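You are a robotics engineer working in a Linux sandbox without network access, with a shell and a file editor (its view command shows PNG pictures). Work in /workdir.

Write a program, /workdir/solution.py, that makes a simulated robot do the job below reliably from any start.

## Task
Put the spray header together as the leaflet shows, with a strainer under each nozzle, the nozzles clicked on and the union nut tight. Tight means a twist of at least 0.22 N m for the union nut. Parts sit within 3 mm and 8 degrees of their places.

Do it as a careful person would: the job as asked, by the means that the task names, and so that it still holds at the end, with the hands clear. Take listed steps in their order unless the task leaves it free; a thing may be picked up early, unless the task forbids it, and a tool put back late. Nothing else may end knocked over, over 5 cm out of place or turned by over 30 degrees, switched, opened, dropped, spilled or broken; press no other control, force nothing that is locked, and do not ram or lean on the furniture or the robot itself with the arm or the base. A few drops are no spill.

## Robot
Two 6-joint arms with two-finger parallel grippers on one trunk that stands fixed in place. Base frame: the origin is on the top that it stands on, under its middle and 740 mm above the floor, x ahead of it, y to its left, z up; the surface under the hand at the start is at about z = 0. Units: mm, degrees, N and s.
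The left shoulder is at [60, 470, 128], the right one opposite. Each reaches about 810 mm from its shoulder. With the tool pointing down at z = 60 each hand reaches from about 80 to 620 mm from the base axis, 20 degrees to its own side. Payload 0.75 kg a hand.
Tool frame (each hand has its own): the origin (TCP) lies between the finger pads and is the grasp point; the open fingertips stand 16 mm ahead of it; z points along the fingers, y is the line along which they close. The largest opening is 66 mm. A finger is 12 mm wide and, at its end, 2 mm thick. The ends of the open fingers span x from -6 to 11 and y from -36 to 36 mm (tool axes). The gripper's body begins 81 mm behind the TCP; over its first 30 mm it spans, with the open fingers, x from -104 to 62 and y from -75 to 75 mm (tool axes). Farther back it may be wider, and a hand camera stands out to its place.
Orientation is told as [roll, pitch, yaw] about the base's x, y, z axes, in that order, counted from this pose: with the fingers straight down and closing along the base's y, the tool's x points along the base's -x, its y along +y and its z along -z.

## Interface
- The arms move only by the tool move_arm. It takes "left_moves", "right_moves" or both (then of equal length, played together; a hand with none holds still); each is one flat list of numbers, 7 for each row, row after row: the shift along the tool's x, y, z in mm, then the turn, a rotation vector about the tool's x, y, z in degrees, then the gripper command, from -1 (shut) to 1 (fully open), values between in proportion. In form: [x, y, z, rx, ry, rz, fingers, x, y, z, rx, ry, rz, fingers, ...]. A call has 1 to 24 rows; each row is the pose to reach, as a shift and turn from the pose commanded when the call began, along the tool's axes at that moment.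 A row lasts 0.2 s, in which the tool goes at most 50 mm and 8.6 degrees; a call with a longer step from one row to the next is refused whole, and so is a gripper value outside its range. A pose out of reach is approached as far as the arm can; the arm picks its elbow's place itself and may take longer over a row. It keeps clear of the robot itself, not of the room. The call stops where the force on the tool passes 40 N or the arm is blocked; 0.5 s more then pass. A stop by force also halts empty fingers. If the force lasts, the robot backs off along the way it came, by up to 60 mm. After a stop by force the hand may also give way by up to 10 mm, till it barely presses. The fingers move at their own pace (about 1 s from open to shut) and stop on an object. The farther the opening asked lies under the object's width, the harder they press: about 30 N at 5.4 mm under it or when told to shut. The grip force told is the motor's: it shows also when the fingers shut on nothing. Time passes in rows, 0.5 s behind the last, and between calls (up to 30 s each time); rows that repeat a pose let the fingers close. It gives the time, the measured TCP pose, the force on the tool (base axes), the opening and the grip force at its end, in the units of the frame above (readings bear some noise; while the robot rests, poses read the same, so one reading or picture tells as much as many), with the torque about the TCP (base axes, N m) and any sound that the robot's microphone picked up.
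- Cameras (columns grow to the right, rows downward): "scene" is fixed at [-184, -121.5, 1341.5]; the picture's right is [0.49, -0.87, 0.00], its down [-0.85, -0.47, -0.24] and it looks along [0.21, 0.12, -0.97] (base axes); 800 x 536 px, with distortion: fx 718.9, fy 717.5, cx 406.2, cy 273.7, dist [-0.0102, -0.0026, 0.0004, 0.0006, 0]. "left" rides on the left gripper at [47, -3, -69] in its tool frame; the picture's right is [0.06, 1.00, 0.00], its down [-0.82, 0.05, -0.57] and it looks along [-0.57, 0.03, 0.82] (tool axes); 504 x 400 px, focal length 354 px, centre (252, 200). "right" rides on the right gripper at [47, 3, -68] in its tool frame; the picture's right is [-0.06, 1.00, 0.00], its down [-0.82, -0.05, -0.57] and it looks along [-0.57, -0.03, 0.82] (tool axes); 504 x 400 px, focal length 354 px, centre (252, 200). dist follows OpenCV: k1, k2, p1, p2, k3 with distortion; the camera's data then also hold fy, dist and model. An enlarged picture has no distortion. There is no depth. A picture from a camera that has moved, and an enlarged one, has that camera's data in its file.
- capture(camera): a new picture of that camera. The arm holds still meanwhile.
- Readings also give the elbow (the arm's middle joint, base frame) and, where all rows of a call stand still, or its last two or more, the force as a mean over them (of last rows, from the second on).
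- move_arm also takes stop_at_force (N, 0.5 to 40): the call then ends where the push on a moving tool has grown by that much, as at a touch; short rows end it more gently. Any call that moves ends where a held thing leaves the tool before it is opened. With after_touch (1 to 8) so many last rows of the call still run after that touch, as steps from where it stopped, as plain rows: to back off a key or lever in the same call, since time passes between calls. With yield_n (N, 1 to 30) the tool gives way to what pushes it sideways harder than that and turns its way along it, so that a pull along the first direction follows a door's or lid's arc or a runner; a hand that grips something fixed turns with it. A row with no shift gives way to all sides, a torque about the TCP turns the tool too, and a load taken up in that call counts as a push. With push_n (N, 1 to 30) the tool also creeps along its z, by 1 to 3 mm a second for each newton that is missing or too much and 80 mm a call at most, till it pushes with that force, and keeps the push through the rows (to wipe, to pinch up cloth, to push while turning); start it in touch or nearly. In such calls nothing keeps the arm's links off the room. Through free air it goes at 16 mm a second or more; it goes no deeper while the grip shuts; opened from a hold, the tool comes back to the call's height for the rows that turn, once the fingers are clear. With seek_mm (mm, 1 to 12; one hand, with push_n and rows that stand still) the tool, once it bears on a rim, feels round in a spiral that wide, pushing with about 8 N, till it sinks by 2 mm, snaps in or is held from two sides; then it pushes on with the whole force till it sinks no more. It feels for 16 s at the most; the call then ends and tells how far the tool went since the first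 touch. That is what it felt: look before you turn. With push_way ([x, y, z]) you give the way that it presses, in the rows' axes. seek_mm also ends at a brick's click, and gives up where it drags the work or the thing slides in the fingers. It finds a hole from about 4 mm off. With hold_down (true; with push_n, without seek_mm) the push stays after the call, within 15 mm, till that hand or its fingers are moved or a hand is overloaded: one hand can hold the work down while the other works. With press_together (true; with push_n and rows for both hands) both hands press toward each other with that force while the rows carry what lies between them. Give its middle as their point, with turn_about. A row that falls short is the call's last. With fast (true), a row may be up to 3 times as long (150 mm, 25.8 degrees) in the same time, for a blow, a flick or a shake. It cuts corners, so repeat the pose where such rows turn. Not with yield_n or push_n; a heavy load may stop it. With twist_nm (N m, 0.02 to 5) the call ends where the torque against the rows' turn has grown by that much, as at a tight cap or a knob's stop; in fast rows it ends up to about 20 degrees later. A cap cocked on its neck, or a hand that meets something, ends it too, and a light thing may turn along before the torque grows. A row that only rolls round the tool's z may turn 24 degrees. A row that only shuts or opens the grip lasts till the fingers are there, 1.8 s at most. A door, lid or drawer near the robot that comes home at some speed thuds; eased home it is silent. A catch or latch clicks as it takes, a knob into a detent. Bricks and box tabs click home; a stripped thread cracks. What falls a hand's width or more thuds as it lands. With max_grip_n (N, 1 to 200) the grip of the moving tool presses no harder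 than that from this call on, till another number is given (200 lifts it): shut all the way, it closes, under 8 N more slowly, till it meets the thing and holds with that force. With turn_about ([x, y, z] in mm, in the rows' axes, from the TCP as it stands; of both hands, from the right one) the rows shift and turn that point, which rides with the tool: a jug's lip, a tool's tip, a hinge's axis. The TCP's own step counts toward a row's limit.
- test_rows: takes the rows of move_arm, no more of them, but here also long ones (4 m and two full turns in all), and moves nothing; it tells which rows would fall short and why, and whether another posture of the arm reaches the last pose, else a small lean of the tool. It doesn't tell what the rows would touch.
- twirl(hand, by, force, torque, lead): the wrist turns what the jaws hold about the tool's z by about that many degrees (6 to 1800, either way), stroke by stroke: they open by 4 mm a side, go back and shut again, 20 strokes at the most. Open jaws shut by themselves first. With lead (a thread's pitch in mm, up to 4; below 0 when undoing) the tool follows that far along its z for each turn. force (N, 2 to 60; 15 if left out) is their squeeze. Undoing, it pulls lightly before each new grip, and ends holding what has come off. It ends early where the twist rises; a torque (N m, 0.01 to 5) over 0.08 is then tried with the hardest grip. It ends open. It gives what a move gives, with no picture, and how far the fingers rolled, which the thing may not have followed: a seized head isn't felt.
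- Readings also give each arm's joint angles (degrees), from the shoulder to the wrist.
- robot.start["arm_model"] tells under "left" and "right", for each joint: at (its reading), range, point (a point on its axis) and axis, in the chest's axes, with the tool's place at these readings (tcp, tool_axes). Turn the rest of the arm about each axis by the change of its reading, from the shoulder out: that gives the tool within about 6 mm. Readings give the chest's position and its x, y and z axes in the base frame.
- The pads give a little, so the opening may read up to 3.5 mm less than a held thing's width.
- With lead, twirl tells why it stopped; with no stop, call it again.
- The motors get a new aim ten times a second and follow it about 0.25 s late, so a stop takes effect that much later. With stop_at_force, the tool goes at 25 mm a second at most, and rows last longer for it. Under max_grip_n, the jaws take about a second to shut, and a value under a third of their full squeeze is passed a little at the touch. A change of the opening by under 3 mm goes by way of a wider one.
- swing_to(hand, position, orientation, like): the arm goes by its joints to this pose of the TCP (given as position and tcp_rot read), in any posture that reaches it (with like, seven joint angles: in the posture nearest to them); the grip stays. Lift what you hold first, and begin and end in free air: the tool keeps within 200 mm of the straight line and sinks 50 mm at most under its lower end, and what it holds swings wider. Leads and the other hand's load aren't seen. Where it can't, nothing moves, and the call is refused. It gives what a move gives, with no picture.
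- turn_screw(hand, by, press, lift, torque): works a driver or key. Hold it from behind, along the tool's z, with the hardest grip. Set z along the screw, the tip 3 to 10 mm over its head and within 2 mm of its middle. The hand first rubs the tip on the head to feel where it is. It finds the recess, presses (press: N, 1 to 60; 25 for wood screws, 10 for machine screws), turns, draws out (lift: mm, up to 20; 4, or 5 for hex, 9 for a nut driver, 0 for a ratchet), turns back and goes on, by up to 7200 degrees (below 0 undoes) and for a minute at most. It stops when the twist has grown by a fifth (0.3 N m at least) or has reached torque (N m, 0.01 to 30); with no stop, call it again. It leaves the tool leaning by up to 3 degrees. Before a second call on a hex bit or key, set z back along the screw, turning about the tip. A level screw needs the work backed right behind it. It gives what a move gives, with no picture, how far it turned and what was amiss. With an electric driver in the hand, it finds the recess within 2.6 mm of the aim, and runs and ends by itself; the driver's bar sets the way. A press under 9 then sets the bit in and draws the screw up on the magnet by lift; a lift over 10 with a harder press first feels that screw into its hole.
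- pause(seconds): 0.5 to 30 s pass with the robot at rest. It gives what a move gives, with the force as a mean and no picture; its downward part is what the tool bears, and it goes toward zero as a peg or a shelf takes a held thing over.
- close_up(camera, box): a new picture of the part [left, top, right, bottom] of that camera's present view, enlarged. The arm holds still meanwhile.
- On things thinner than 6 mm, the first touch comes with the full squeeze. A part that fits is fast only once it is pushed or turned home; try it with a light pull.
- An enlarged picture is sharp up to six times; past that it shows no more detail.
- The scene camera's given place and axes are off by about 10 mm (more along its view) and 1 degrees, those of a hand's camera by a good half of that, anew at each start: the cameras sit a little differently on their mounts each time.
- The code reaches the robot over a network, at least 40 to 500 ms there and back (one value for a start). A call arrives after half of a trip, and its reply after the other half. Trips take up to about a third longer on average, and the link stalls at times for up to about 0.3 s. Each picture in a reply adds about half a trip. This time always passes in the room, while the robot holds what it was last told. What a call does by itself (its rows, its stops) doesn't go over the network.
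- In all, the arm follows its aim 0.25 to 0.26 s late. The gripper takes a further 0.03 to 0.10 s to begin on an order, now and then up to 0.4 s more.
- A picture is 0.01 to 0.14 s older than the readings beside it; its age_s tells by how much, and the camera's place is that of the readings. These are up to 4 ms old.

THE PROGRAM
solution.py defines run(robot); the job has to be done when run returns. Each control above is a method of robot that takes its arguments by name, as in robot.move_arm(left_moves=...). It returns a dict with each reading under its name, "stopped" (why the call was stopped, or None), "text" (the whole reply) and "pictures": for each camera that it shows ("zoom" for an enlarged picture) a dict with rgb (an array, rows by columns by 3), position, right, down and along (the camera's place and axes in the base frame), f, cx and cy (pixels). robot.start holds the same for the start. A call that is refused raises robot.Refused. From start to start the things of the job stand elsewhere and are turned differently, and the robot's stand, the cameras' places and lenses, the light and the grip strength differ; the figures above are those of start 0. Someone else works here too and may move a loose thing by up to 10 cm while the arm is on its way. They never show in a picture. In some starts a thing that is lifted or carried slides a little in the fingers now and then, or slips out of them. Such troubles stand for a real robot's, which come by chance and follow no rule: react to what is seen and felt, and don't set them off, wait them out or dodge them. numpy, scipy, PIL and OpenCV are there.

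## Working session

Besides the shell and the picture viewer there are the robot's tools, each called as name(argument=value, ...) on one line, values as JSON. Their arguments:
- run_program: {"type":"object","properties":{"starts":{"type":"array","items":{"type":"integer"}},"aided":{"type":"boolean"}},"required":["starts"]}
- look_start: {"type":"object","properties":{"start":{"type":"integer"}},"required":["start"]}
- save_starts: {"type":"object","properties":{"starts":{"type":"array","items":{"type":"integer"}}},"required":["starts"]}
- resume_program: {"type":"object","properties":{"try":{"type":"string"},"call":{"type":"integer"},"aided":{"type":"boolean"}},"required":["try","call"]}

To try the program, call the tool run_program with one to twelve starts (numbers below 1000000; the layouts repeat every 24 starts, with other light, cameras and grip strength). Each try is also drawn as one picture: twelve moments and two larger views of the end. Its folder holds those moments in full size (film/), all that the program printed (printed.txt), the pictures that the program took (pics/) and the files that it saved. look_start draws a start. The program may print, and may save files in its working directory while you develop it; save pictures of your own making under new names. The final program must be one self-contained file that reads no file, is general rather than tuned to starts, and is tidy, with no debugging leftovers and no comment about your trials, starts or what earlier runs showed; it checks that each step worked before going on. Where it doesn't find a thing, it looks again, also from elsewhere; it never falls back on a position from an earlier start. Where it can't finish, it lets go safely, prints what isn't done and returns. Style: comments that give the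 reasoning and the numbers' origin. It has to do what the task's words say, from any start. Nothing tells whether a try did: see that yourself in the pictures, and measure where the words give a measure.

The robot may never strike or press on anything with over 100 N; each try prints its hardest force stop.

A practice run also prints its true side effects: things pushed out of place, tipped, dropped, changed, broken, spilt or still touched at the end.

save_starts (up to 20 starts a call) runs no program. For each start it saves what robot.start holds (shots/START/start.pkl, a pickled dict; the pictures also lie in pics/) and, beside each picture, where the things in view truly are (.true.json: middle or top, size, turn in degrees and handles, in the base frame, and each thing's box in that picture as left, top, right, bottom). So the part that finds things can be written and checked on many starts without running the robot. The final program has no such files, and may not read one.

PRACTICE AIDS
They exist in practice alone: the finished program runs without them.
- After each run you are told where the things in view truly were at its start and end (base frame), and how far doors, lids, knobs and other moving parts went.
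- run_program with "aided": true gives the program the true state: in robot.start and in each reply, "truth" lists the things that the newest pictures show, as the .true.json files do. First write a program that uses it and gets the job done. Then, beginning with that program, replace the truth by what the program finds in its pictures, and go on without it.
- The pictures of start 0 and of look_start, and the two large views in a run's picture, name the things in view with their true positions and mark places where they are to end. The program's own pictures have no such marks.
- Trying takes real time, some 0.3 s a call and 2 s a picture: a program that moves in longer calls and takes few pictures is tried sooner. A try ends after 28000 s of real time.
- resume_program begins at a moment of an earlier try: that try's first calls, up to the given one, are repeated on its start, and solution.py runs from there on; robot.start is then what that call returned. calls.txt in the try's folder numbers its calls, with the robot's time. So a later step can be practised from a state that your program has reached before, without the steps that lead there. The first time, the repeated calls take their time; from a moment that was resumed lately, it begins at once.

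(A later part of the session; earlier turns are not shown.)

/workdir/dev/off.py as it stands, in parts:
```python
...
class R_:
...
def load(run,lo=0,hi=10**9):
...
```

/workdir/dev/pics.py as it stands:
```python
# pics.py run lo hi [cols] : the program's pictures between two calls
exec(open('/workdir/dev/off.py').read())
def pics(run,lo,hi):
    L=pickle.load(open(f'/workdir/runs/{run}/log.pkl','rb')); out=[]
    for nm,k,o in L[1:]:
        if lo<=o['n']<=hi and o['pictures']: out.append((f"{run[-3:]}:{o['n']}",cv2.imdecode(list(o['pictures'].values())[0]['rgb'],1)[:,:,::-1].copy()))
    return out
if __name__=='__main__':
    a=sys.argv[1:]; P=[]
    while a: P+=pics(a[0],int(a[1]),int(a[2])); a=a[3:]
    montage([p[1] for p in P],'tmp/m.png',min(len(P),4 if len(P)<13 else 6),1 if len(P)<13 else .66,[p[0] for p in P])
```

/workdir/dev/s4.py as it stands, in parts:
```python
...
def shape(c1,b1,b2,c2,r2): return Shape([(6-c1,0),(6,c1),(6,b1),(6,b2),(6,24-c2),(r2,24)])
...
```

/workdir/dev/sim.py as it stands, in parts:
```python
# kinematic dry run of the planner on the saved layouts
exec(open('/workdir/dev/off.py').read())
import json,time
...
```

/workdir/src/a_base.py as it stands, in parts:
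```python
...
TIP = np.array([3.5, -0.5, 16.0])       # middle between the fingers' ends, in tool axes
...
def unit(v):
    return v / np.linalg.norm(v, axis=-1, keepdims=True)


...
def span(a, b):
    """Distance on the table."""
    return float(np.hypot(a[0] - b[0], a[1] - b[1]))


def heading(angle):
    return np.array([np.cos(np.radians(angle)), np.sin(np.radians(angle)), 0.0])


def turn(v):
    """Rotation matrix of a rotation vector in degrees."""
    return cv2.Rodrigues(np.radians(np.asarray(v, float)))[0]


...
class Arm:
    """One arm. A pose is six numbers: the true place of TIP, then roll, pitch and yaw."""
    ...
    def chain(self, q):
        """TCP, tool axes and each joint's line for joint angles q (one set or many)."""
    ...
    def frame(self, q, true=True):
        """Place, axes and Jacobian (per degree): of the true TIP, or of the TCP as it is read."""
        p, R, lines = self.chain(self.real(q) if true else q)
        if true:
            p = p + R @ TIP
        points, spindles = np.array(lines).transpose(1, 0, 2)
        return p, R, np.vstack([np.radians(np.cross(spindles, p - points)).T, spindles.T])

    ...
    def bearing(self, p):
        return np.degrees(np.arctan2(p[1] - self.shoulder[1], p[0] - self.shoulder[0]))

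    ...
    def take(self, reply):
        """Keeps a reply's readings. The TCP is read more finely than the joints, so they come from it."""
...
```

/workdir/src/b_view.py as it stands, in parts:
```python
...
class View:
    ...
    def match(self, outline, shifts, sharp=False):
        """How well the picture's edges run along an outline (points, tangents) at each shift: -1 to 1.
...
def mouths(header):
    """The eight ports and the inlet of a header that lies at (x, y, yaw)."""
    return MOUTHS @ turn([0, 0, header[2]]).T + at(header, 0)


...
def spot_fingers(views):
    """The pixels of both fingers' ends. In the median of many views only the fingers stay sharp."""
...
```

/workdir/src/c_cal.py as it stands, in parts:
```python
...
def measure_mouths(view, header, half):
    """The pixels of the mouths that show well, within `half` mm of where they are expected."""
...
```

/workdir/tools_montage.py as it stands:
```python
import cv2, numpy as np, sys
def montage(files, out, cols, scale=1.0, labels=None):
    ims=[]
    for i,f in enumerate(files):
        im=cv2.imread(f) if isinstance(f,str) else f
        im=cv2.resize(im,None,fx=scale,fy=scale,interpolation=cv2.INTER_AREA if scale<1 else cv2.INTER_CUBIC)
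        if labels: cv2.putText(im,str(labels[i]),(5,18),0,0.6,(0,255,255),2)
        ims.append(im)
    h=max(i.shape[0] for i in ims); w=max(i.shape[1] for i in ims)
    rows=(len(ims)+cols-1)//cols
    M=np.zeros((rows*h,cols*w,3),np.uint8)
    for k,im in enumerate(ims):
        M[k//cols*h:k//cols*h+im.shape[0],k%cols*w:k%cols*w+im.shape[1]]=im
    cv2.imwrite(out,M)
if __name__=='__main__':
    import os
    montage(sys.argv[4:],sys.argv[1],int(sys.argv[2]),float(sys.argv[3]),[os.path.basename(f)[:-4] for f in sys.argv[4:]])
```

```bash
cd /workdir && export OMP_NUM_THREADS=1 OPENBLAS_NUM_THREADS=1; cat > dev/z1.py <<'E'
# gather calibration sightings and held-part truths
exec(open('/workdir/dev/off.py').read())
import re
def note(*a): pass
for run in sys.argv[1:]:
    arms,V,L=load(run,0,62); N={o['n']:o for _,_,o in L}
    txt=open(f'/workdir/runs/{run}/printed.txt').read()
    m=re.search(r'\[(\d+) \d+\] gauge \[(.*?)\]',txt); ncal=int(m[1]); header=np.array(m[2].split(),float)
    V=[v for v in V if v.n<=ncal][-22:]
    S=[(v.arm.hand,v.q,v.mid,v.f,measure_mouths(v,header,1.5)) for v in V]
    F={h:([v for v in V if v.arm.hand==h][0].width,spot_fingers([v for v in V if v.arm.hand==h])) for h in arms}
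    T=[]
    for l in txt.split('\n'):
        m=re.match(r'\[(\d+) \d+\] pick (.*?) (left|right)',l)
        if m: kind,hand=m[2],m[3]
        m=re.match(r'\[(\d+) \d+\]   held \[(.*?)\] (\S+) \S+ \[.*?\] \[(.*?)\]',l)
        if m: x=np.array(m[4].split(),float); foot=turn([0,-x[3],0])@np.array(m[2].split(),float)+x[:3]
        m=re.match(r"\[(\d+) \d+\]   over \[.*?\] \[\('.*?', \[(.*?)\], (\d+), \[(.*?),",l)
        if m and int(m[3])<3:
            a=arms[hand]; a.take(N[int(m[1])]); c=[float(v) for v in m[2].split(',')]
            T.append((hand,a.q.copy(),foot,np.array([c[0],c[1],float(m[4])]),kind,int(m[1])))
    print(run,len(V),len(T),header,[t for t in L[3][2]['truth'] if 'header' in t['name']])
    pickle.dump((L[0][2],header,S,F,T,{h:a.errors for h,a in arms.items()}),open(f'tmp/{run}.cal','wb'))
E
python3 dev/z1.py 028_start0 028_start4 028_start5 028_start8
cat > dev/z2.py <<'E'
exec(open('/workdir/dev/off.py').read())
for run in sys.argv[1:]:
    st,header,S,F,T,E=pickle.load(open(f'tmp/{run}.cal','rb')); r=R_(); r.start=st
    arms={h:Arm(r,h) for h in E}
    for h in E: arms[h].errors=E[h]; print(h,E[h])
    for h,q,foot,tr,kind,n in T:
        a=arms[h]; p,R,_=a.frame(q); d=tr-(p+R@foot); b=a.bearing(p)
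        print(n,h[0],kind[:6],q.round(0),'reach %.0f'%span(p,a.shoulder),'rad %.1f tan %.1f z %.1f'%(d@heading(b),d@heading(b+90),d[2]))
E
python3 dev/z2.py 028_start4 028_start5 | cut -c1-170
```

```text
028_start0 22 26 [204.81  59.88  71.45] [{'name': 'spray header', 'centre': [203.0, 62.0, 20.0], 'size': [280.0, 114.0, 40.0], 'yaw': -108.0, 'tilt': 0, 'foot_top_z': [0.0, 40.0]}]
028_start4 22 17 [ 195.06 -118.99  111.68] [{'name': 'spray header', 'centre': [193.0, -113.0, 20.0], 'size': [280.0, 114.0, 40.0], 'yaw': -67.0, 'tilt': 0, 'foot_top_z': [0.0, 40.0]}]
028_start5 22 24 [235.2  105.51  88.09] [{'name': 'spray header', 'centre': [237.0, 103.0, 20.0], 'size': [280.0, 114.0, 40.0], 'yaw': -92.0, 'tilt': 0, 'foot_top_z': [0.0, 40.0]}]
028_start8 22 23 [206.73 100.79  70.08] [{'name': 'spray header', 'centre': [203.0, 102.0, 20.0], 'size': [280.0, 114.0, 40.0], 'yaw': -109.0, 'tilt': 0, 'foot_top_z': [0.0, 40.0]}]
left [ -0.23   0.4   -0.9    1.57  -1.9    6.3    0.15   0.2    0.15  -0.01  -0.08  -0.04   0.34  -0.12  -0.29   0.22   0.13  -0.08  -1.01  -2.83 -10.66  -0.16   0.51   0
right [-0.67 -0.13  0.12 -2.02  0.95  0.86  0.51 -0.05  0.25  0.15 -0.18 -0.1  -0.28  0.11 -0.03 -0.09 -0.06 -0.01  2.38  0.84 -6.59 -0.03  0.28  0.11]
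89 r flow r [69. 19. 95.  2. 77. -1.] reach 375 rad 3.4 tan 4.2 z -0.7
144 l strain [74. 29. 79. -2. 74. -6.] reach 483 rad -6.2 tan -1.1 z 0.0
168 l strain [84. 32. 74. -2. 76. -6.] reach 497 rad -5.9 tan -1.4 z -0.6
192 l strain [73. 40. 59. -2. 82. 83.] reach 541 rad -6.6 tan -0.5 z -0.5
214 l strain [82. 35. 70. -2. 66. -6.] reach 551 rad -5.4 tan -0.6 z -0.3
237 r strain [ 58.  -2. 128.   2.  31.  -0.] reach 370 rad 4.8 tan 4.4 z 0.0
249 r strain [ 58.  -2. 128.   2.  31.  -1.] reach 370 rad 4.3 tan 4.3 z 0.3
273 r strain [ 67. -13. 140.   2.  31.  -0.] reach 303 rad 4.0 tan 2.9 z -0.1
295 r strain [ 50.  -7. 134.   2.  30.  -1.] reach 338 rad 4.4 tan 4.8 z 0.3
318 r strain [ 59. -15. 140.   2.  42.  -1.] reach 268 rad 3.6 tan 3.5 z 0.2
344 r blue n [71. 23. 86.  2. 70. -0.] reach 449 rad -261.8 tan -22.7 z -49.6
371 r blue n [80. 15. 99.  2. 66. -1.] reach 400 rad 3.9 tan 3.7 z -1.3
400 r blue n [ 58.   9. 108.   2.  63.  -1.] reach 364 rad 4.9 tan 4.5 z -0.5
429 r red no [75. 32. 72.  2. 76. -1.] reach 492 rad -90.5 tan 37.2 z -27.4
462 r red no [84. 23. 86.  2. 70. -0.] reach 451 rad 3.1 tan 3.2 z -1.3
492 r red no [ 50.   3. 115.   2.  60. -31.] reach 336 rad 31.5 tan 55.0 z -26.2
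520 r red no [ 59.  -9. 130.   2.  58.  -0.] reach 264 rad 3.8 tan 3.2 z -0.1
left [-0.45 -0.35 -0.21 -0.85  1.31  0.23  0.15 -0.19  0.3  -0.11  0.33 -0.14  0.26  0.35 -0.13 -0.26 -0.3   0.13  0.7  -4.2  -0.33 -0.35 -0.04  0.51]
right [-0.57 -0.13 -0.55  1.39 -0.01 -2.12  0.37  0.33  0.24  0.17  0.41 -0.03  0.07 -0.08 -0.27  0.13 -0.24  0.1   0.45 -1.97 -2.7   0.66  0.4   0.6 ]
87 l flow r [65. 15. 99.  1. 64. -0.] reach 405 rad 2.5 tan 0.7 z 0.0
114 l washer [ 65.  16. 100.   1.  64.  -0.] reach 403 rad 2.7 tan 0.9 z -0.1
140 l hose t [65. 15. 98.  1. 67. -0.] reach 404 rad 2.9 tan 1.5 z -1.0
220 l strain [ 61.  -5. 128.   1.  55.  -0.] reach 280 rad 3.7 tan 1.7 z -0.4
243 l strain [ 48.   4. 117.   2.  58.  -1.] reach 331 rad 4.8 tan 0.9 z -0.9
266 l strain [ 66.   4. 118.   1.  57.  -0.] reach 332 rad 3.3 tan 1.3 z -0.2
277 l strain [ 66.   4. 118.   1.  57.  -0.] reach 332 rad 2.7 tan 1.6 z -0.0
288 l strain [ 66.   4. 118.   1.  57.  -1.] reach 332 rad 3.0 tan 1.5 z 0.2
313 l strain [ 55.  11. 108.   1.  60. -30.] reach 374 rad 4.0 tan 0.3 z -1.0
323 l strain [ 55.  11. 108.   1.  60. -30.] reach 375 rad 3.8 tan 0.1 z -1.5
347 l strain [73. 23. 89.  1. 66. -1.] reach 446 rad 2.9 tan 1.0 z -1.0
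370 l strain [63. 30. 78.  1. 71. -0.] reach 480 rad 3.6 tan -0.4 z -1.8
380 l strain [64. 30. 78.  1. 71. -0.] reach 481 rad 3.3 tan -0.2 z -1.9
391 l strain [63. 30. 78.  1. 71. -1.] reach 481 rad 3.6 tan 0.1 z -2.3
402 l strain [64. 30. 78.  1. 71. -0.] reach 481 rad 3.2 tan -0.4 z -1.8
413 l strain [63. 29. 79.  1. 71. -1.] reach 479 rad 3.4 tan 0.3 z -1.6
436 l strain [75. 33. 72.  1. 73. -1.] reach 502 rad 2.5 tan 0.2 z -2.0
460 l blue n [ 66.   3. 117.   1.  59.  -0.] reach 330 rad 2.8 tan 2.1 z 0.6
516 l blue n [ 55.  10. 107.   1.  61. -30.] reach 374 rad -46.0 tan -64.6 z -27.3
548 r blue n [75. 39. 61. -1. 81. 77.] reach 529 rad 121.8 tan 23.3 z -27.6
578 r blue n [67. 35. 68. -2. 66.  2.] reach 554 rad -2.5 tan -2.4 z 0.2
611 l red no [ 61. -12. 136.   1.  44.   0.] reach 283 rad 50.4 tan -26.3 z -25.5
637 l red no [ 49.  -3. 126.   1.  44.  -0.] reach 332 rad 4.1 tan 0.6 z -1.2
660 r red no [75. 26. 82. -2. 70.  2.] reach 473 rad -2.4 tan -1.6 z 0.3
```

```bash
cd /workdir && export OMP_NUM_THREADS=1 OPENBLAS_NUM_THREADS=1; cat > dev/z3.py <<'E'
exec(open('/workdir/dev/off.py').read())
def feats(q,model):
    r=np.radians(q); one=np.ones(r.shape[:-1]); F=[]  # (joint, feature, spread)
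    for j in range(6):
        F.append((j,one,3.0))
    if 's' in model:
        for j in range(6): F+= [(j,np.sin(r[...,j]),.5),(j,np.cos(r[...,j]),.5)]
    if 'd' in model:
        for j in range(6): F+= [(j,np.sin(2*r[...,j]),.3),(j,np.cos(2*r[...,j]),.3)]
    if 'g' in model:
        a,b,c=r[...,1],r[...,1]+r[...,2],r[...,1]+r[...,2]+r[...,4]
        F+=[(1,np.sin(a),.7),(1,np.sin(b),.7),(2,np.sin(b),.7),(4,np.sin(c),.7)]
    return F
def fit(run,model,truth,geo=0):
    st,header,S,Fi,T,E=pickle.load(open(f'tmp/{run}.cal','rb')); r=R_(); r.start=st
    arms={h:Arm(r,h) for h in E}
    sp=np.r_[[f[2] for f in feats(np.zeros(6),model)],[5]*3,[.7]*3,[geo+1e-6]*5]; n=len(sp)
    def ch(a,q,e):
        q=np.array(q); d=np.zeros_like(q)
        for (j,f,_),w in zip(feats(q,model),e): d[...,j]+=w*f
        p,R,lines=a.chain(q+d)
        g=e[-5:]
        p=p+g[:3]+g[3]*unit(lines[2][0]-lines[1][0])+g[4]*unit(lines[4][0]-lines[2][0])
        return p,R
    tabs={}
    for h,a in arms.items():
        rows=[(q,k,(uv-mid)/f) for hh,q,mid,f,seen in S if hh==h for k,uv in seen.items()]
        tt=[t for t in T if t[0]==h and np.linalg.norm(t[3]-a.frame(t[1])[0])<45 and abs(t[3][2]-(a.frame(t[1])[0]+a.frame(t[1])[1]@t[2])[2])<9]
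        tabs[h]=(np.array([r[0] for r in rows]),[r[1] for r in rows],np.array([r[2] for r in rows]),tt,[s for s in S if s[0]==h][0])
    def parts(x):
        C,TT,FF=[],[],[]
        for (h,a),e in zip(arms.items(),x[3:].reshape(2,-1)*sp):
            q,which,rays,tt,s0=tabs[h]; p,R=ch(a,q,e); m=e[-11:-8]; mr=a.mount[1]@turn(e[-8:-5])
            eye=p+R@(a.mount[0]+m); v=np.einsum('ni,nij->nj',mouths(x[:3])[which]-eye,R@mr); C.append((v[:,:2]-rays*v[:,2:]).ravel())
            w,ends=Fi[h]; v=(TIP+np.outer([-1,1],[0,w/2,0])-a.mount[0]-m)@mr; FF.append(5*(v[:,:2]-(ends-s0[2])/s0[3]*v[:,2:]).ravel())
            if tt:
                p,R=ch(a,[t[1] for t in tt],e); TT.append(np.array([t[3] for t in tt])-p-np.einsum('nij,nj->ni',R,TIP+np.array([t[2] for t in tt])))
        return np.concatenate(C),np.concatenate(FF),np.vstack(TT)
    def costs(x,sc):
        C,FF,TT=parts(x); m=np.r_[C,FF]/sc
        return np.r_[np.sign(m)*np.sqrt(np.log1p(m*m))*sc/.3,x[3:],TT.ravel()/.5*truth]
    x=np.r_[header,np.zeros(2*n)]
    for sc in (20,3,.6): s=least_squares(costs,x,args=(sc,),max_nfev=10); x=s.x
    C,FF,TT=parts(x); ev=2*s.cost+np.linalg.slogdet(s.jac.T@s.jac)[1]
    print(run,model,geo,'truth' if truth else 'cal','rms %.3f'%np.sqrt(np.mean(np.minimum(C**2,1))),'ev %.0f'%ev,'truth rms',np.sqrt((TT**2).mean(0)),'maxz %.1f'%abs(TT[:,2]).max(),x[:3])
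    return x[3:].reshape(2,-1)*sp
if __name__=='__main__':
  for run in sys.argv[1:]:
    for model,geo in (('s',0),('g',0),('sg',0),('sg',1.5),('sdg',0)):
        for tr in (0,1): e=fit(run,model,tr,geo)
        if model=='sg': print(e[:,18:22], e[:,-5:])
E
(python3 dev/z3.py 028_start4 028_start0 > tmp/a.txt &  python3 dev/z3.py 028_start5 028_start8 > tmp/b.txt; wait); cat tmp/a.txt tmp/b.txt | cut -c1-150
```

```text
028_start4 s 0 cal rms 0.280 ev 404 truth rms [1.87 5.28 0.6 ] maxz 1.3 [ 195.01 -118.84  111.69]
028_start4 s 0 truth rms 0.316 ev 490 truth rms [0.33 0.47 0.38] maxz 0.7 [ 193.2  -113.97  111.95]
028_start4 g 0 cal rms 0.300 ev 386 truth rms [1.61 3.58 0.79] maxz 1.4 [ 194.75 -117.13  111.72]
028_start4 g 0 truth rms 0.364 ev 495 truth rms [0.33 0.54 0.48] maxz 1.0 [ 193.23 -114.21  111.9 ]
028_start4 sg 0 cal rms 0.277 ev 411 truth rms [2.11 5.01 0.57] maxz 1.2 [ 195.26 -118.57  111.72]
028_start4 sg 0 truth rms 0.317 ev 497 truth rms [0.32 0.49 0.37] maxz 0.8 [ 193.18 -114.07  111.9 ]
[[ 0.64 -0.77 -0.19 -0.02]
 [-0.18  0.61 -0.09 -0.2 ]] [[ 0.  0.  0.  0. -0.]
 [ 0.  0.  0. -0.  0.]]
028_start4 sg 1.5 cal rms 0.273 ev 413 truth rms [2.11 4.57 0.55] maxz 1.1 [ 195.28 -118.12  111.72]
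028_start4 sg 1.5 truth rms 0.286 ev 475 truth rms [0.33 0.42 0.27] maxz 0.6 [ 193.23 -113.75  112.06]
[[ 0.52 -0.26 -0.33  0.18]
 [-0.17  0.3  -0.15 -0.06]] [[-2.85  1.1  -0.36 -2.05 -0.03]
 [ 0.63  1.27  1.86  0.57  1.23]]
028_start4 sdg 0 cal rms 0.269 ev 429 truth rms [2.15 4.68 0.56] maxz 1.1 [ 195.25 -118.21  111.7 ]
028_start4 sdg 0 truth rms 0.301 ev 509 truth rms [0.32 0.48 0.35] maxz 0.8 [ 193.12 -113.98  111.85]
028_start0 s 0 cal rms 0.298 ev 435 truth rms [1.02 1.67 1.57] maxz 2.5 [204.77  59.92  71.46]
028_start0 s 0 truth rms 0.318 ev 519 truth rms [0.33 0.37 0.48] maxz 1.1 [203.64  61.68  71.57]
028_start0 g 0 cal rms 0.333 ev 428 truth rms [0.71 3.03 1.42] maxz 2.1 [204.1   58.51  71.38]
028_start0 g 0 truth rms 0.380 ev 538 truth rms [0.35 0.4  0.5 ] maxz 1.2 [203.59  61.39  71.51]
028_start0 sg 0 cal rms 0.291 ev 440 truth rms [1.32 1.78 1.7 ] maxz 2.7 [205.03  59.73  71.42]
028_start0 sg 0 truth rms 0.310 ev 521 truth rms [0.34 0.35 0.46] maxz 1.0 [203.68  61.55  71.55]
[[ 0.17 -0.94 -0.13  0.24]
 [-0.16 -0.17 -0.18  0.16]] [[-0. -0.  0. -0. -0.]
 [-0.  0. -0.  0. -0.]]
028_start0 sg 1.5 cal rms 0.290 ev 445 truth rms [1.4  2.4  1.59] maxz 2.5 [205.1   59.09  71.39]
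028_start0 sg 1.5 truth rms 0.301 ev 519 truth rms [0.29 0.29 0.46] maxz 1.0 [203.55  61.45  71.58]
[[ 0.15 -0.49  0.05  0.37]
 [-0.1  -0.09 -0.02  0.06]] [[-1.97  0.71  0.61 -0.47  0.88]
 [-0.06  0.67 -0.38  0.31  0.48]]
028_start0 sdg 0 cal rms 0.257 ev 442 truth rms [1.78 2.26 1.72] maxz 2.9 [205.46  59.3   71.42]
028_start0 sdg 0 truth rms 0.281 ev 526 truth rms [0.35 0.35 0.46] maxz 1.0 [203.71  61.54  71.61]
028_start5 s 0 cal rms 0.233 ev 410 truth rms [2.4  2.76 1.05] maxz 2.1 [235.01 105.65  88.1 ]
028_start5 s 0 truth rms 0.250 ev 540 truth rms [0.66 0.69 0.52] maxz 1.0 [237.06 102.93  87.86]
028_start5 g 0 cal rms 0.283 ev 406 truth rms [2.99 2.39 0.95] maxz 1.9 [234.3  105.2   88.06]
028_start5 g 0 truth rms 0.350 ev 587 truth rms [0.62 0.82 0.57] maxz 1.0 [236.93 103.05  87.78]
028_start5 sg 0 cal rms 0.258 ev 425 truth rms [2.61 2.76 1.58] maxz 3.0 [234.98 105.38  88.07]
028_start5 sg 0 truth rms 0.260 ev 550 truth rms [0.65 0.69 0.52] maxz 1.0 [237.1  102.88  87.85]
[[-0.29  0.19 -0.34 -0.  ]
 [ 0.49  0.3   0.31  0.29]] [[ 0.  0. -0.  0. -0.]
 [ 0.  0.  0.  0.  0.]]
028_start5 sg 1.5 cal rms 0.251 ev 415 truth rms [2.84 4.64 1.83] maxz 3.3 [234.81 107.14  88.11]
028_start5 sg 1.5 truth rms 0.248 ev 495 truth rms [0.29 0.37 0.49] maxz 1.0 [237.33 102.86  87.64]
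[[ 0.02  0.64 -0.23  0.04]
 [ 0.34  0.33  0.14  0.25]] [[ 4.35  0.11 -0.5  -0.47  1.65]
 [-1.12 -0.66 -1.45 -0.23  0.14]]
028_start5 sdg 0 cal rms 0.253 ev 438 truth rms [2.71 2.32 2.07] maxz 4.0 [234.92 104.91  88.08]
028_start5 sdg 0 truth rms 0.240 ev 557 truth rms [0.62 0.7  0.5 ] maxz 1.0 [237.21 102.78  87.87]
028_start8 s 0 cal rms 0.295 ev 425 truth rms [3.98 1.79 0.87] maxz 1.8 [206.88 100.89  70.06]
028_start8 s 0 truth rms 0.329 ev 590 truth rms [0.62 0.79 0.54] maxz 1.1 [203.24 102.66  70.28]
028_start8 g 0 cal rms 0.343 ev 436 truth rms [1.86 0.71 1.15] maxz 2.2 [204.78 102.16  70.08]
028_start8 g 0 truth rms 0.375 ev 635 truth rms [0.94 0.72 0.64] maxz 1.2 [203.31 102.3   70.08]
028_start8 sg 0 cal rms 0.287 ev 429 truth rms [4.13 1.81 0.86] maxz 1.7 [207.07 100.73  70.04]
028_start8 sg 0 truth rms 0.321 ev 594 truth rms [0.61 0.77 0.55] maxz 1.1 [203.33 102.52  70.26]
[[ 0.05  0.46 -1.14 -0.05]
 [-0.24  0.06 -0.61 -0.04]] [[-0. -0.  0.  0. -0.]
 [ 0. -0. -0. -0. -0.]]
028_start8 sg 1.5 cal rms 0.269 ev 422 truth rms [3.66 0.77 0.71] maxz 1.2 [206.69 103.01  70.19]
028_start8 sg 1.5 truth rms 0.277 ev 509 truth rms [0.26 0.46 0.48] maxz 1.0 [203.12 102.42  70.35]
[[ 0.2   0.6  -0.37  0.04]
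 [-0.07  0.06 -0.23  0.02]] [[-3.97 -2.51  0.59 -0.85  1.51]
 [-1.48  0.79  1.92  0.24  1.31]]
028_start8 sdg 0 cal rms 0.277 ev 445 truth rms [4.6  2.16 0.77] maxz 1.5 [207.55 100.31  70.05]
028_start8 sdg 0 truth rms 0.314 ev 602 truth rms [0.6  0.72 0.53] maxz 1.2 [203.33 102.52  70.27]
```

```bash
cd /workdir && export OMP_NUM_THREADS=1 OPENBLAS_NUM_THREADS=1; grep -v press runs/028_start4/printed.txt | awk -F'[][ ]' '$2>=98 && $2<=128 || $2>=535' | cut -c1-250; echo; grep -v "  press" runs/028_start8/printed.txt | awk -F'[][ ]' '$2>=190 && $2<=218 || $2>=705' | cut -c1-200; sed -n '805,816p' runs/028_start8/calls.txt | cut -c1-200; rm -f tmp/m.png; python3 dev/pics.py 028_start4 98 128
```

```text
[99 219] pick washer right 12 [341.94 -91.37   2.     0.    12.   143.31] 0.0 [-6.84 13.03  0.  ]
[99 219] TROUBLE the washer is not at [342. -91.] []
Trouble: the washer is not at [342. -91.].
[110 243] inspect 0 0 {0: 0.9, 1: 0.0}
[110 243] inspect 1 0 {0: 0.86, 1: 0.0}
[110 243] inspect 2 0 {0: 0.85, 1: 0.0}
[110 243] inspect 3 0 {0: 0.93, 1: 0.0}
[110 243] inspect 4 0 {0: 0.89, 1: 0.0}
[110 243] inspect 5 0 {0: 0.88, 1: 0.0}
[110 243] inspect 6 0 {0: 0.88, 1: 0.04}
[110 243] inspect 7 0 {0: 0.0, 1: 0.06}
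[110 243] inspect 8 1 {0: 0.56, 1: 0.86, 2: 0.04}
[127 277] union nut [(348, -244, 0, 0.71)]
[127 277] blue nozzle [(80, -341, 0, 0.89), (210, -393, 0, 0.89), (352, -319, 0, 0.77)]
[127 277] red nozzle [(41, -275, 0, 0.91), (143, -304, 0, 0.85), (228, -334, 0, 0.84), (294, -313, 0, 0.8)]
[127 277] hose tail [(342, -159, 0, 0.84), (230, 313, 0, 0.57)]
[127 277] washer []
[127 277] strainer [(163, 185, 4, 0.97), (123, 166, 4, 0.97), (183, 145, 4, 0.96), (84, 147, 4, 0.93), (222, 167, 4, 0.93), (203, 207, 4, 0.88), (143, 126, 4, 0.87), (103, 107, 4, 0.85), (421, -159, 0, 0.57)]
[547 899] inspect 0 2 {1: 0.0, 2: 0.78}
[547 899] inspect 1 2 {1: 0.0, 2: 0.86}
[547 899] inspect 2 2 {1: 0.0, 2: 0.73}
[547 899] inspect 3 1 {0: 0.72, 1: 0.0, 2: 0.0}
[547 899] inspect 4 2 {1: 0.0, 2: 0.82}
[547 899] inspect 5 2 {1: 0.0, 2: 0.84}
[547 899] inspect 6 2 {1: 0.0, 2: 0.77}
[547 899] inspect 7 2 {1: 0.0, 2: 0.0}
[547 899] inspect 8 1 {0: 0.6, 1: 0.83, 2: 0.07}
[564 933] union nut [(348, -244, 0, 0.72)]
[564 933] blue nozzle []
[564 933] hose tail [(342, -158, 0, 0.83), (230, 313, 0, 0.57)]
[564 933] washer []
[564 933] strainer []
[565 966] UNDONE ['1 x washer not fitted', '1 x hose tail not fitted', '1 x union nut not fitted', '1 x strainer not fitted', '1 x blue nozzle not fitted']

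Trouble: the flow restrictor is not at [333. 177.].
[191 394]   fitted 0.44 []
[191 394] TROUBLE the union nut did not stay in its place []
Trouble: the union nut did not stay in its place.
[198 409] inspect 0 0 {0: 0.88, 1: 0.11}
[198 409] inspect 1 0 {0: 0.9, 1: 0.01}
[198 409] inspect 2 0 {0: 0.87, 1: 0.0}
[198 409] inspect 3 0 {0: 0.87, 1: 0.0}
[198 409] inspect 4 0 {0: 0.88, 1: 0.16}
[198 409] inspect 5 0 {0: 0.87, 1: 0.0}
[198 409] inspect 6 0 {0: 0.87, 1: 0.0}
[198 409] inspect 7 0 {0: 0.85, 1: 0.0}
[198 409] inspect 8 3 {2: 0.14, 3: 0.42, 4: 0.57}
[216 445] union nut []
[216 445] blue nozzle [(122, -267, 0, 0.78), (207, -216, 0, 0.76), (325, -161, 0, 0.73), (314, -219, 0, 0.65)]
[216 445] red nozzle [(133, -188, 0, 0.82), (273, -125, 0, 0.79), (165, -97, 0, 0.76), (69, -81, 0, 0.76), (297, 510, 0, 0.55)]
[216 445] strainer [(241, 358, 4, 0.91), (250, 314, 4, 0.9), (284, 367, 4, 0.89), (293, 324, 4, 0.86), (370, 385, 4, 0.86), (336, 332, 4, 0.86), (379, 342, 4, 0.85), (326, 376, 4, 0.84)]
[714 1180]   seat -0.06 True [('red nozzle', [203.0, -23.0, 41.0], 1, [24.0, 58.0], 52.0)]
[717 1182]   fitted 0.79 [('blue nozzle', [223.0, 29.0, 42.0], 5, [24.0, 60.0], 157.0)]
[724 1198] inspect 0 2 {1: 0.0, 2: 0.76}
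[724 1198] inspect 1 2 {1: 0.0, 2: 0.0}
[724 1198] inspect 2 2 {1: 0.0, 2: 0.62}
[724 1198] inspect 3 2 {1: 0.0, 2: 0.83}
[724 1198] inspect 4 2 {1: 0.0, 2: 0.77}
[724 1198] inspect 5 2 {1: 0.0, 2: 0.77}
[724 1198] inspect 6 2 {1: 0.0, 2: 0.76}
[724 1198] inspect 7 2 {1: 0.0, 2: 0.87}
[724 1198] inspect 8 3 {2: 0.13, 3: 0.46, 4: 0.6}
[744 1239] nut left 81.84 -218.16 0.6 [207.02 101.31  48.  ]
[751 1250]   stroke 274.66 [   0.19    4.74   -5.13   -0.95   -0.69 -274.2 ] 0.1 42.1 False None
[758 1262]   stroke 273.52 [   5.38    3.81   -6.06    0.14    0.02 -273.46] 0.02 41.8 False None
[765 1274]   stroke 273.83 [   7.9     0.88   -1.06    0.31    0.64 -273.63] -0.01 42.0 False None
[772 1285]   stroke 274.81 [  -4.21    7.94   -4.38   -1.07   -1.11 -273.55] 0.23 42.0 False None
[778 1295]   stroke 87.27 [-20.92  -4.24   1.65  -0.56   0.87 -87.7 ] -0.06 9.7 True stopped in row 6 (left hand): the held thing left the tool; the commanded pose is now the measured one
[780 1296]   pull 94.92 0.07
[781 1297]   pull 103.17 -0.02
[782 1298]   pull 110.63 0.02
[783 1299]   pull 118.47 0.12
[784 1300]   pull 126.83 0.04
[785 1301]   pull 134.92 0.02
[786 1302]   pull 142.59 0.07
[787 1303]   pull 151.07 -0.01
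[788 1304]   pull 158.66 0.01
[789 1305]   pull 166.96 -0.03
[790 1306]   pull 174.76 -0.02
[791 1306]   pull 182.46 0.03
[792 1308]   pull 190.65 0.01
[793 1308]   pull 198.15 0.16
[794 1309]   pull 201.45 0.04
[795 1310]   pull 209.43 0.11
[796 1311]   pull 217.53 0.01
[797 1312]   pull 225.61 0.03
[798 1313]   pull 233.89 -0.06
[799 1314]   pull 241.78 -0.03
[800 1315]   pull 249.66 0.0
[801 1316]   pull 257.64 0.01
[802 1316]   pull 265.53 -0.02
[803 1317]   pull 273.82 -0.06
[804 1318]   pull 281.63 -0.03
[805 1319]   pull 289.94 -0.02
[806 1320]   pull 296.96 0.2
[807 1321]   pull 300.15 0.15
[812 1329] TROUBLE the left hand was stopped: stopped in row 2 (left hand): the force on the tool passed its limit at 50 N (the readings are from after the stop); the commanded pose is now the measure
Trouble: the left hand was stopped: stopped in row 2 (left hand): the force on the tool passed its limit at 50 N (the readings are from after the stop); the commanded pose is now the measured one.
[819 1344] inspect 0 2 {1: 0.0, 2: 0.75}
[819 1344] inspect 1 2 {1: 0.0, 2: 0.78}
[819 1344] inspect 2 2 {1: 0.0, 2: 0.64}
[819 1344] inspect 3 2 {1: 0.0, 2: 0.72}
[819 1344] inspect 4 2 {1: 0.0, 2: 0.74}
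[819 1344] inspect 5 2 {1: 0.0, 2: 0.79}
[819 1344] inspect 6 2 {1: 0.0, 2: 0.76}
[819 1344] inspect 7 2 {1: 0.0, 2: 0.86}
[819 1344] inspect 8 4 {3: 0.54, 4: 0.48}
[839 1384] nut left 84.1 -215.9 0.64 [200.88 151.83  48.  ]
[848 1396]   stroke 4.35 [-0.47 -1.34 -1.51  0.09  0.34 -3.92] -0.17 42.3 True stopped in row 2 (left hand): the torque grew by the amount asked; the commanded pose is now the measured one
[850 1398]   pull 6.36 0.63
[853 1401]   tight 6.36 37.2 0.48 []
[860 1415] inspect 0 2 {1: 0.0, 2: 0.75}
[860 1415] inspect 1 2 {1: 0.0, 2: 0.76}
[860 1415] inspect 2 2 {1: 0.0, 2: 0.66}
[860 1415] inspect 3 2 {1: 0.0, 2: 0.77}
[860 1415] inspect 4 2 {1: 0.0, 2: 0.74}
[860 1415] inspect 5 2 {1: 0.0, 2: 0.78}
[860 1415] inspect 6 2 {1: 0.0, 2: 0.77}
[860 1415] inspect 7 2 {1: 0.0, 2: 0.87}
[860 1415] inspect 8 4 {3: 0.53, 4: 0.49}
[861 1419] UNDONE []
805 1319.1 s move_arm
806 1320.0 s move_arm
807 1320.8 s move_arm
808 1322.5 s move_arm
809 1324.2 s move_arm
810 1325.9 s move_arm
811 1327.5 s move_arm
812 1328.8 s move_arm
813 1332.5 s move_arm
814 1336.2 s move_arm
815 1336.4 s capture
816 1341.5 s move_arm
```

View /workdir/tmp/m.png

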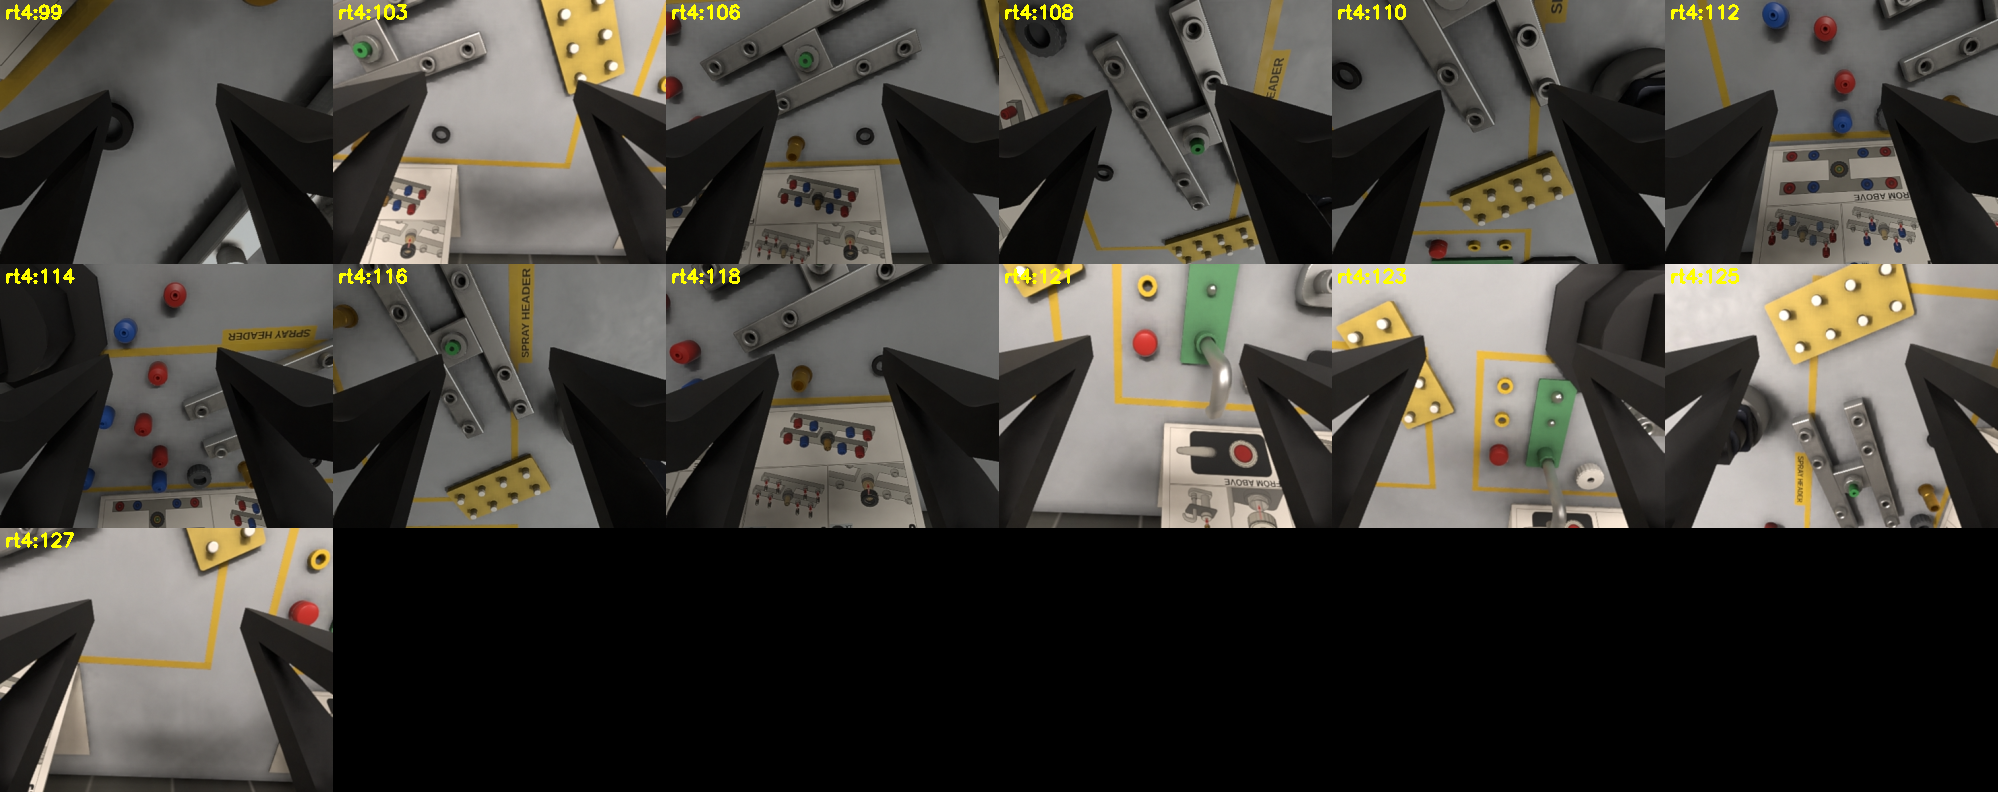

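```bash
cd /workdir && export OMP_NUM_THREADS=1 OPENBLAS_NUM_THREADS=1; python3 - <<'E'
import pickle,numpy as np
L=pickle.load(open('runs/028_start8/log.pkl','rb'))
for nm,k,o in L[1:]:
    if 744<=o['n']<=782 or 807<=o['n']<=813:
        T={t['name']:t for t in o.get('truth',[])}; h=T.get('spray header'); n=T.get('union nut')
        print(o['n'],o['time'],nm,len(k.get('left_moves',[]))//7,o['left_position'],o['left_tcp_rot'],o['left_wrist_force'],o['left_moment'][2],o['left_gripper_width'],h and (h['centre'][:2],h['yaw']),n and (n['foot_top_z'][0],n['yaw']),(o['stopped'] or '')[28:70])
L=pickle.load(open('runs/028_start4/log.pkl','rb')); last=None
for nm,k,o in L[1:]:
    if o['n']>270:
        s=[(t['centre'],t['tilt']) for t in o.get('truth',[]) if 'strainer' in t['name'] and np.hypot(t['centre'][0]-178,t['centre'][1]+187)<30]
        if s and s!=last: print(o['n'],s); last=s
E
rm -f tmp/m.png; python3 dev/pics.py 028_start4 280 284 028_start4 536 548
```

```text
Traceback (most recent call last):
  File "<stdin>", line 6, in <module>
KeyError: 'time'
```

View /workdir/tmp/m.png

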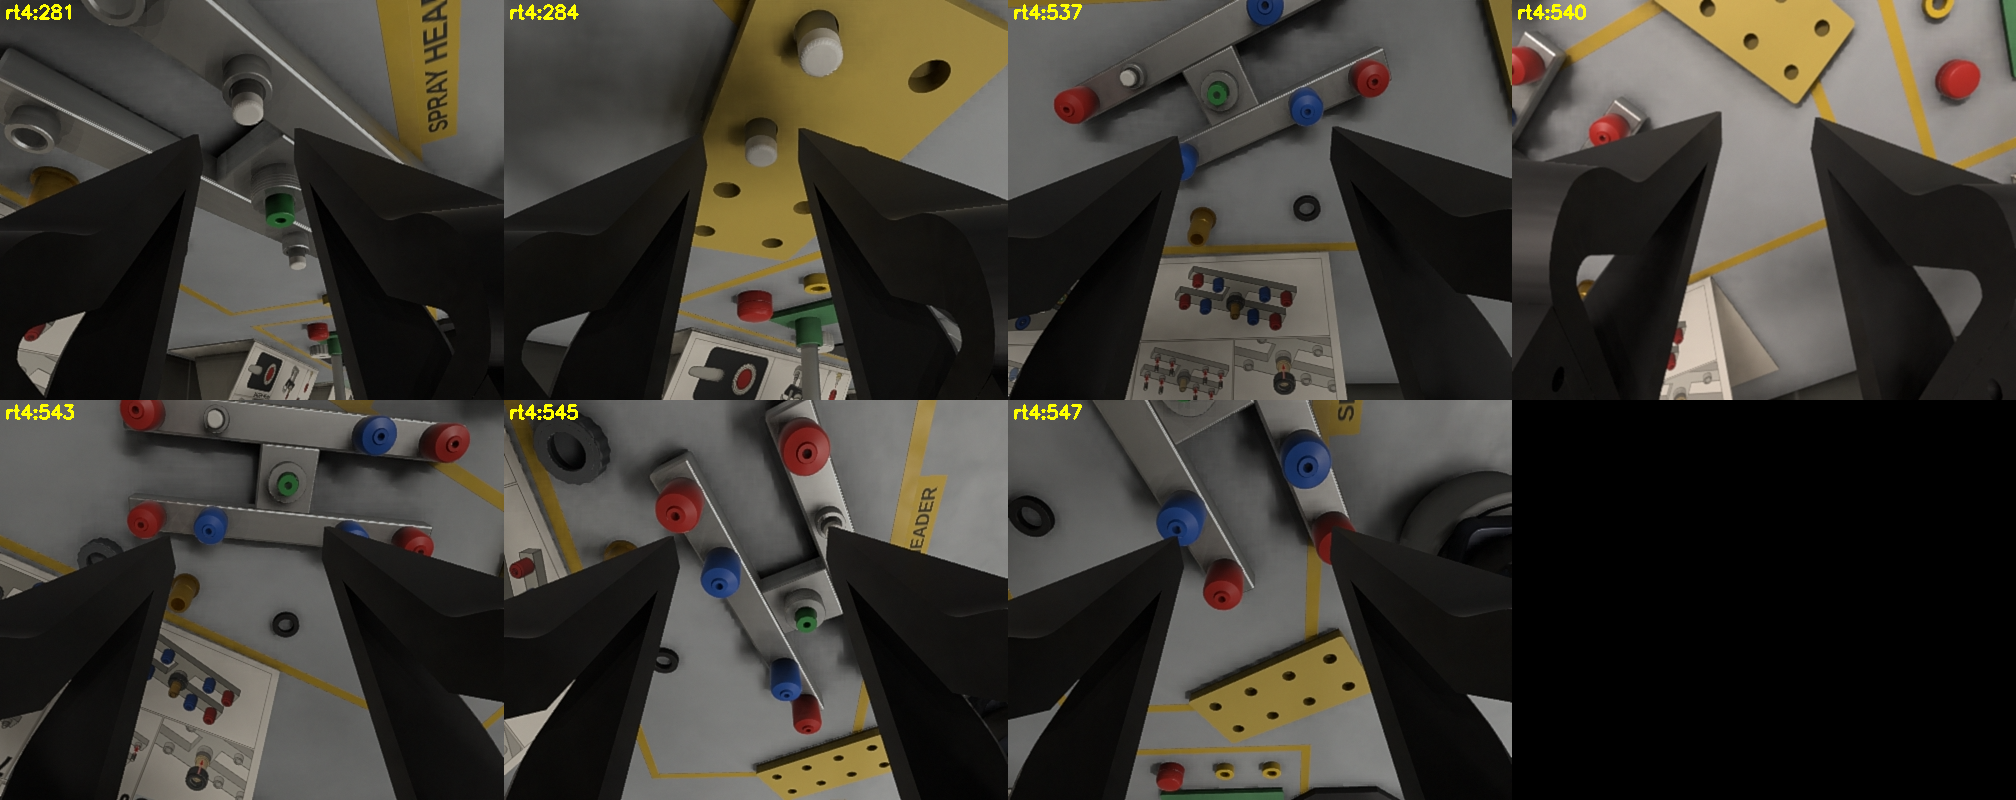

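```bash
cd /workdir && export OMP_NUM_THREADS=1 OPENBLAS_NUM_THREADS=1; python3 - <<'E'
import pickle,numpy as np
L=pickle.load(open('runs/028_start8/log.pkl','rb'))
for nm,k,o in L[1:]:
    if 745<=o['n']<=780 or 808<=o['n']<=813:
        T={t['name']:t for t in o.get('truth',[])}; h=T.get('spray header'); n=T.get('union nut')
        if 'time' in o: print(o['n'],len(k.get('left_moves',[]))//7,o['left_position'],o['left_tcp_rot'],o['left_wrist_force'],o['left_moment'][2],o['left_gripper_width'],h and (h['centre'][:2],h['yaw']),n and (n['foot_top_z'][0],n['yaw']),(o['stopped'] or '')[28:70])
W=np.array([o['wall'][:3] for _,_,o in L[1:]]); names=[nm for nm,_,_ in L[1:]]
for nm in set(names): 
    d=[w[1]-w[0] for w,n in zip(W,names) if n==nm]; print(nm,len(d),sum(d))
print('total',W[-1,1]-W[0,0],'cpu',W[-1,2])
E
```

```text
745 3 [202.0, 108.0, 102.6] [4.8, -0.4, 87.0] [1.0, -0.4, 3.0] -0.01 60.2 ([203.0, 103.0], -110.0) None 
746 1 [201.8, 108.4, 82.5] [4.5, -0.4, 87.1] [-0.2, -0.7, 3.0] 0.0 60.2 ([203.0, 103.0], -110.0) None 
747 3 [201.5, 108.5, 75.8] [4.3, 0.4, 87.1] [1.2, -2.6, 2.0] -0.06 60.2 ([203.0, 103.0], -110.0) None 
748 3 [201.6, 109.0, 66.8] [4.4, 0.1, 87.5] [0.1, -0.9, 3.7] -0.04 60.2 ([203.0, 103.0], -110.0) None 
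749 1 [202.5, 110.2, 64.9] [4.3, -0.4, 87.7] [-1.0, 4.4, 1.1] 0.0 41.8 ([203.0, 103.0], -110.0) None 
750 6 [203.3, 106.6, 64.0] [-3.1, 2.5, -49.4] [2.2, -4.8, -0.4] 0.08 41.8 ([202.0, 104.0], -110.0) None 
751 6 [199.1, 109.2, 63.5] [-0.2, -4.6, 172.7] [-0.7, 0.1, 5.5] 0.1 42.1 ([202.0, 104.0], -110.0) None 
752 1 [200.4, 108.7, 63.3] [0.0, -4.4, 172.1] [0.8, -2.8, 1.5] 0.05 60.3 ([202.0, 104.0], -110.0) None 
753 6 [200.6, 109.9, 62.7] [-2.9, 3.4, -51.1] [0.6, -1.4, 0.9] -0.02 60.3 ([202.0, 104.0], -110.0) None 
754 6 [200.3, 109.9, 62.6] [4.5, -0.5, 86.5] [-0.9, 2.1, 0.7] 0.02 60.3 ([202.0, 104.0], -110.0) None 
755 1 [204.8, 107.3, 62.3] [4.0, 0.6, 87.8] [4.1, -7.8, -1.1] -0.09 60.3 ([202.0, 104.0], -110.0) None 
756 1 [201.3, 105.9, 62.4] [4.0, 0.6, 87.4] [-0.4, -4.7, -0.5] -0.04 41.8 ([202.0, 104.0], -110.0) None 
757 6 [200.0, 110.8, 61.4] [-3.1, 3.2, -49.4] [-4.2, 7.3, 0.0] 0.08 41.8 ([202.0, 103.0], -110.0) None 
758 6 [204.4, 108.6, 60.9] [0.9, -3.9, 173.5] [-0.3, -1.3, -0.8] 0.02 41.8 ([202.0, 104.0], -110.0) None 
759 1 [204.7, 108.5, 61.1] [0.9, -3.9, 173.0] [-1.2, 2.3, -2.6] 0.05 59.9 ([202.0, 104.0], -110.0) None 
760 6 [205.7, 108.7, 61.4] [-3.3, 2.0, -50.9] [-0.7, -0.3, -2.4] 0.0 59.9 ([202.0, 104.0], -110.0) None 
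761 6 [205.6, 108.0, 62.1] [3.8, 0.9, 86.2] [-0.3, -1.0, -1.5] -0.04 59.9 ([202.0, 104.0], -110.0) None 
762 1 [203.2, 105.0, 64.5] [3.8, 0.8, 87.7] [-0.4, 1.3, -3.5] 0.01 59.9 ([202.0, 104.0], -110.0) None 
763 1 [200.8, 104.4, 65.5] [3.8, 0.6, 87.5] [-2.0, 2.0, -0.6] 0.12 41.8 ([202.0, 104.0], -110.0) None 
764 6 [200.9, 109.4, 64.9] [-3.0, 3.2, -49.6] [-2.0, 6.8, 0.7] 0.08 41.8 ([204.0, 101.0], -110.0) None 
765 6 [206.8, 105.9, 64.2] [1.1, -3.3, 173.3] [1.7, -0.6, -1.6] -0.01 42.0 ([204.0, 101.0], -110.0) None 
766 1 [202.9, 104.3, 64.8] [1.2, -3.5, 172.6] [0.4, -0.6, -2.4] 0.0 59.8 ([204.0, 101.0], -110.0) None 
767 6 [202.4, 104.6, 65.5] [-3.2, 1.9, -51.1] [-2.2, 4.1, -1.7] -0.01 59.8 ([204.0, 101.0], -110.0) None 
768 6 [202.4, 104.0, 65.7] [3.7, 0.9, 86.2] [0.7, -2.0, -1.3] -0.02 59.8 ([204.0, 101.0], -110.0) None 
769 1 [201.3, 108.7, 61.6] [4.1, 0.2, 87.9] [1.9, -5.5, -0.2] -0.05 59.8 ([204.0, 101.0], -110.0) None 
770 1 [203.6, 110.2, 60.7] [4.0, 0.1, 88.6] [1.5, -0.7, -0.6] 0.0 42.3 ([204.0, 101.0], -110.0) None 
771 6 [202.3, 107.7, 60.8] [-3.3, 2.2, -49.4] [1.6, -3.2, -1.0] 0.0 42.1 ([200.0, 106.0], -110.0) None 
772 6 [194.8, 112.2, 59.8] [-0.4, -5.0, 173.4] [-3.8, 4.3, 6.2] 0.23 42.0 ([200.0, 107.0], -110.0) None 
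773 1 [199.3, 110.6, 59.8] [0.5, -4.6, 172.1] [-1.1, 2.1, -0.9] 0.0 59.9 ([200.0, 107.0], -110.0) None 
774 6 [200.7, 110.3, 59.8] [-3.3, 2.7, -51.2] [-1.2, 2.0, -1.9] -0.02 59.9 ([200.0, 107.0], -110.0) None 
775 6 [200.6, 110.4, 60.0] [4.2, 0.2, 86.5] [-0.8, 2.1, -1.3] 0.02 59.9 ([200.0, 107.0], -110.0) None 
776 1 [204.9, 107.3, 62.8] [3.9, 0.9, 87.3] [-0.9, 1.7, -2.2] -0.01 59.9 ([200.0, 107.0], -110.0) None 
777 1 [198.7, 105.1, 63.9] [4.2, 0.8, 86.9] [-2.2, 0.0, 1.7] -0.03 41.9 ([200.0, 106.0], -110.0) None 
778 6 [185.6, 100.5, 64.3] [-0.7, 4.9, -0.4] [-0.3, 0.5, 0.2] -0.06 9.7 ([220.0, 98.0], -104.0) None : the held thing left the tool; the comman
779 1 [185.1, 100.2, 64.3] [-0.7, 5.0, -0.3] [-0.1, -0.3, 0.4] -0.01 0.2 ([220.0, 98.0], -104.0) None 
780 1 [185.2, 100.3, 64.3] [-1.4, 4.8, -8.1] [0.4, 0.1, -1.0] 0.07 0.2 ([220.0, 98.0], -104.0) None 
808 1 [172.6, 96.7, 65.1] [3.6, -4.2, 144.6] [-5.7, 1.0, 0.1] 0.12 59.2 ([220.0, 98.0], -104.0) None 
809 5 [178.8, 93.4, 67.2] [-3.4, -3.9, -117.4] [-2.6, -6.0, -4.3] -0.45 60.2 ([222.0, 99.0], -103.0) None 
810 5 [195.7, 95.9, 70.3] [-3.3, 3.0, -16.0] [10.2, -12.8, 5.0] -0.63 58.5 ([199.0, 152.0], -96.0) None 
811 5 [189.5, 105.9, 68.1] [4.4, 0.7, 78.6] [-0.8, 14.0, 15.3] -1.37 58.0 ([197.0, 153.0], -96.0) None 
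812 2 [190.3, 107.5, 68.2] [4.5, 0.5, 82.1] [-0.8, 2.4, 4.2] -0.12 57.7 ([197.0, 153.0], -95.0) None : the force on the tool passed its limit a
813 15 [279.2, 398.0, 239.5] [-5.3, 2.9, 3.7] [1.5, -0.1, -4.8] 0.05 60.3 ([197.0, 153.0], -96.0) None 
move_arm 684 1209.805270910263
capture 151 132.61885023117065
close_up 26 25.47475028038025
total 1603.1487431526184 cpu 193.50327352
```

```bash
cd /workdir && export OMP_NUM_THREADS=1 OPENBLAS_NUM_THREADS=1; rm -f tmp/m.png; python3 dev/pics.py 028_start0 549 576
```

```text
(no output)
```

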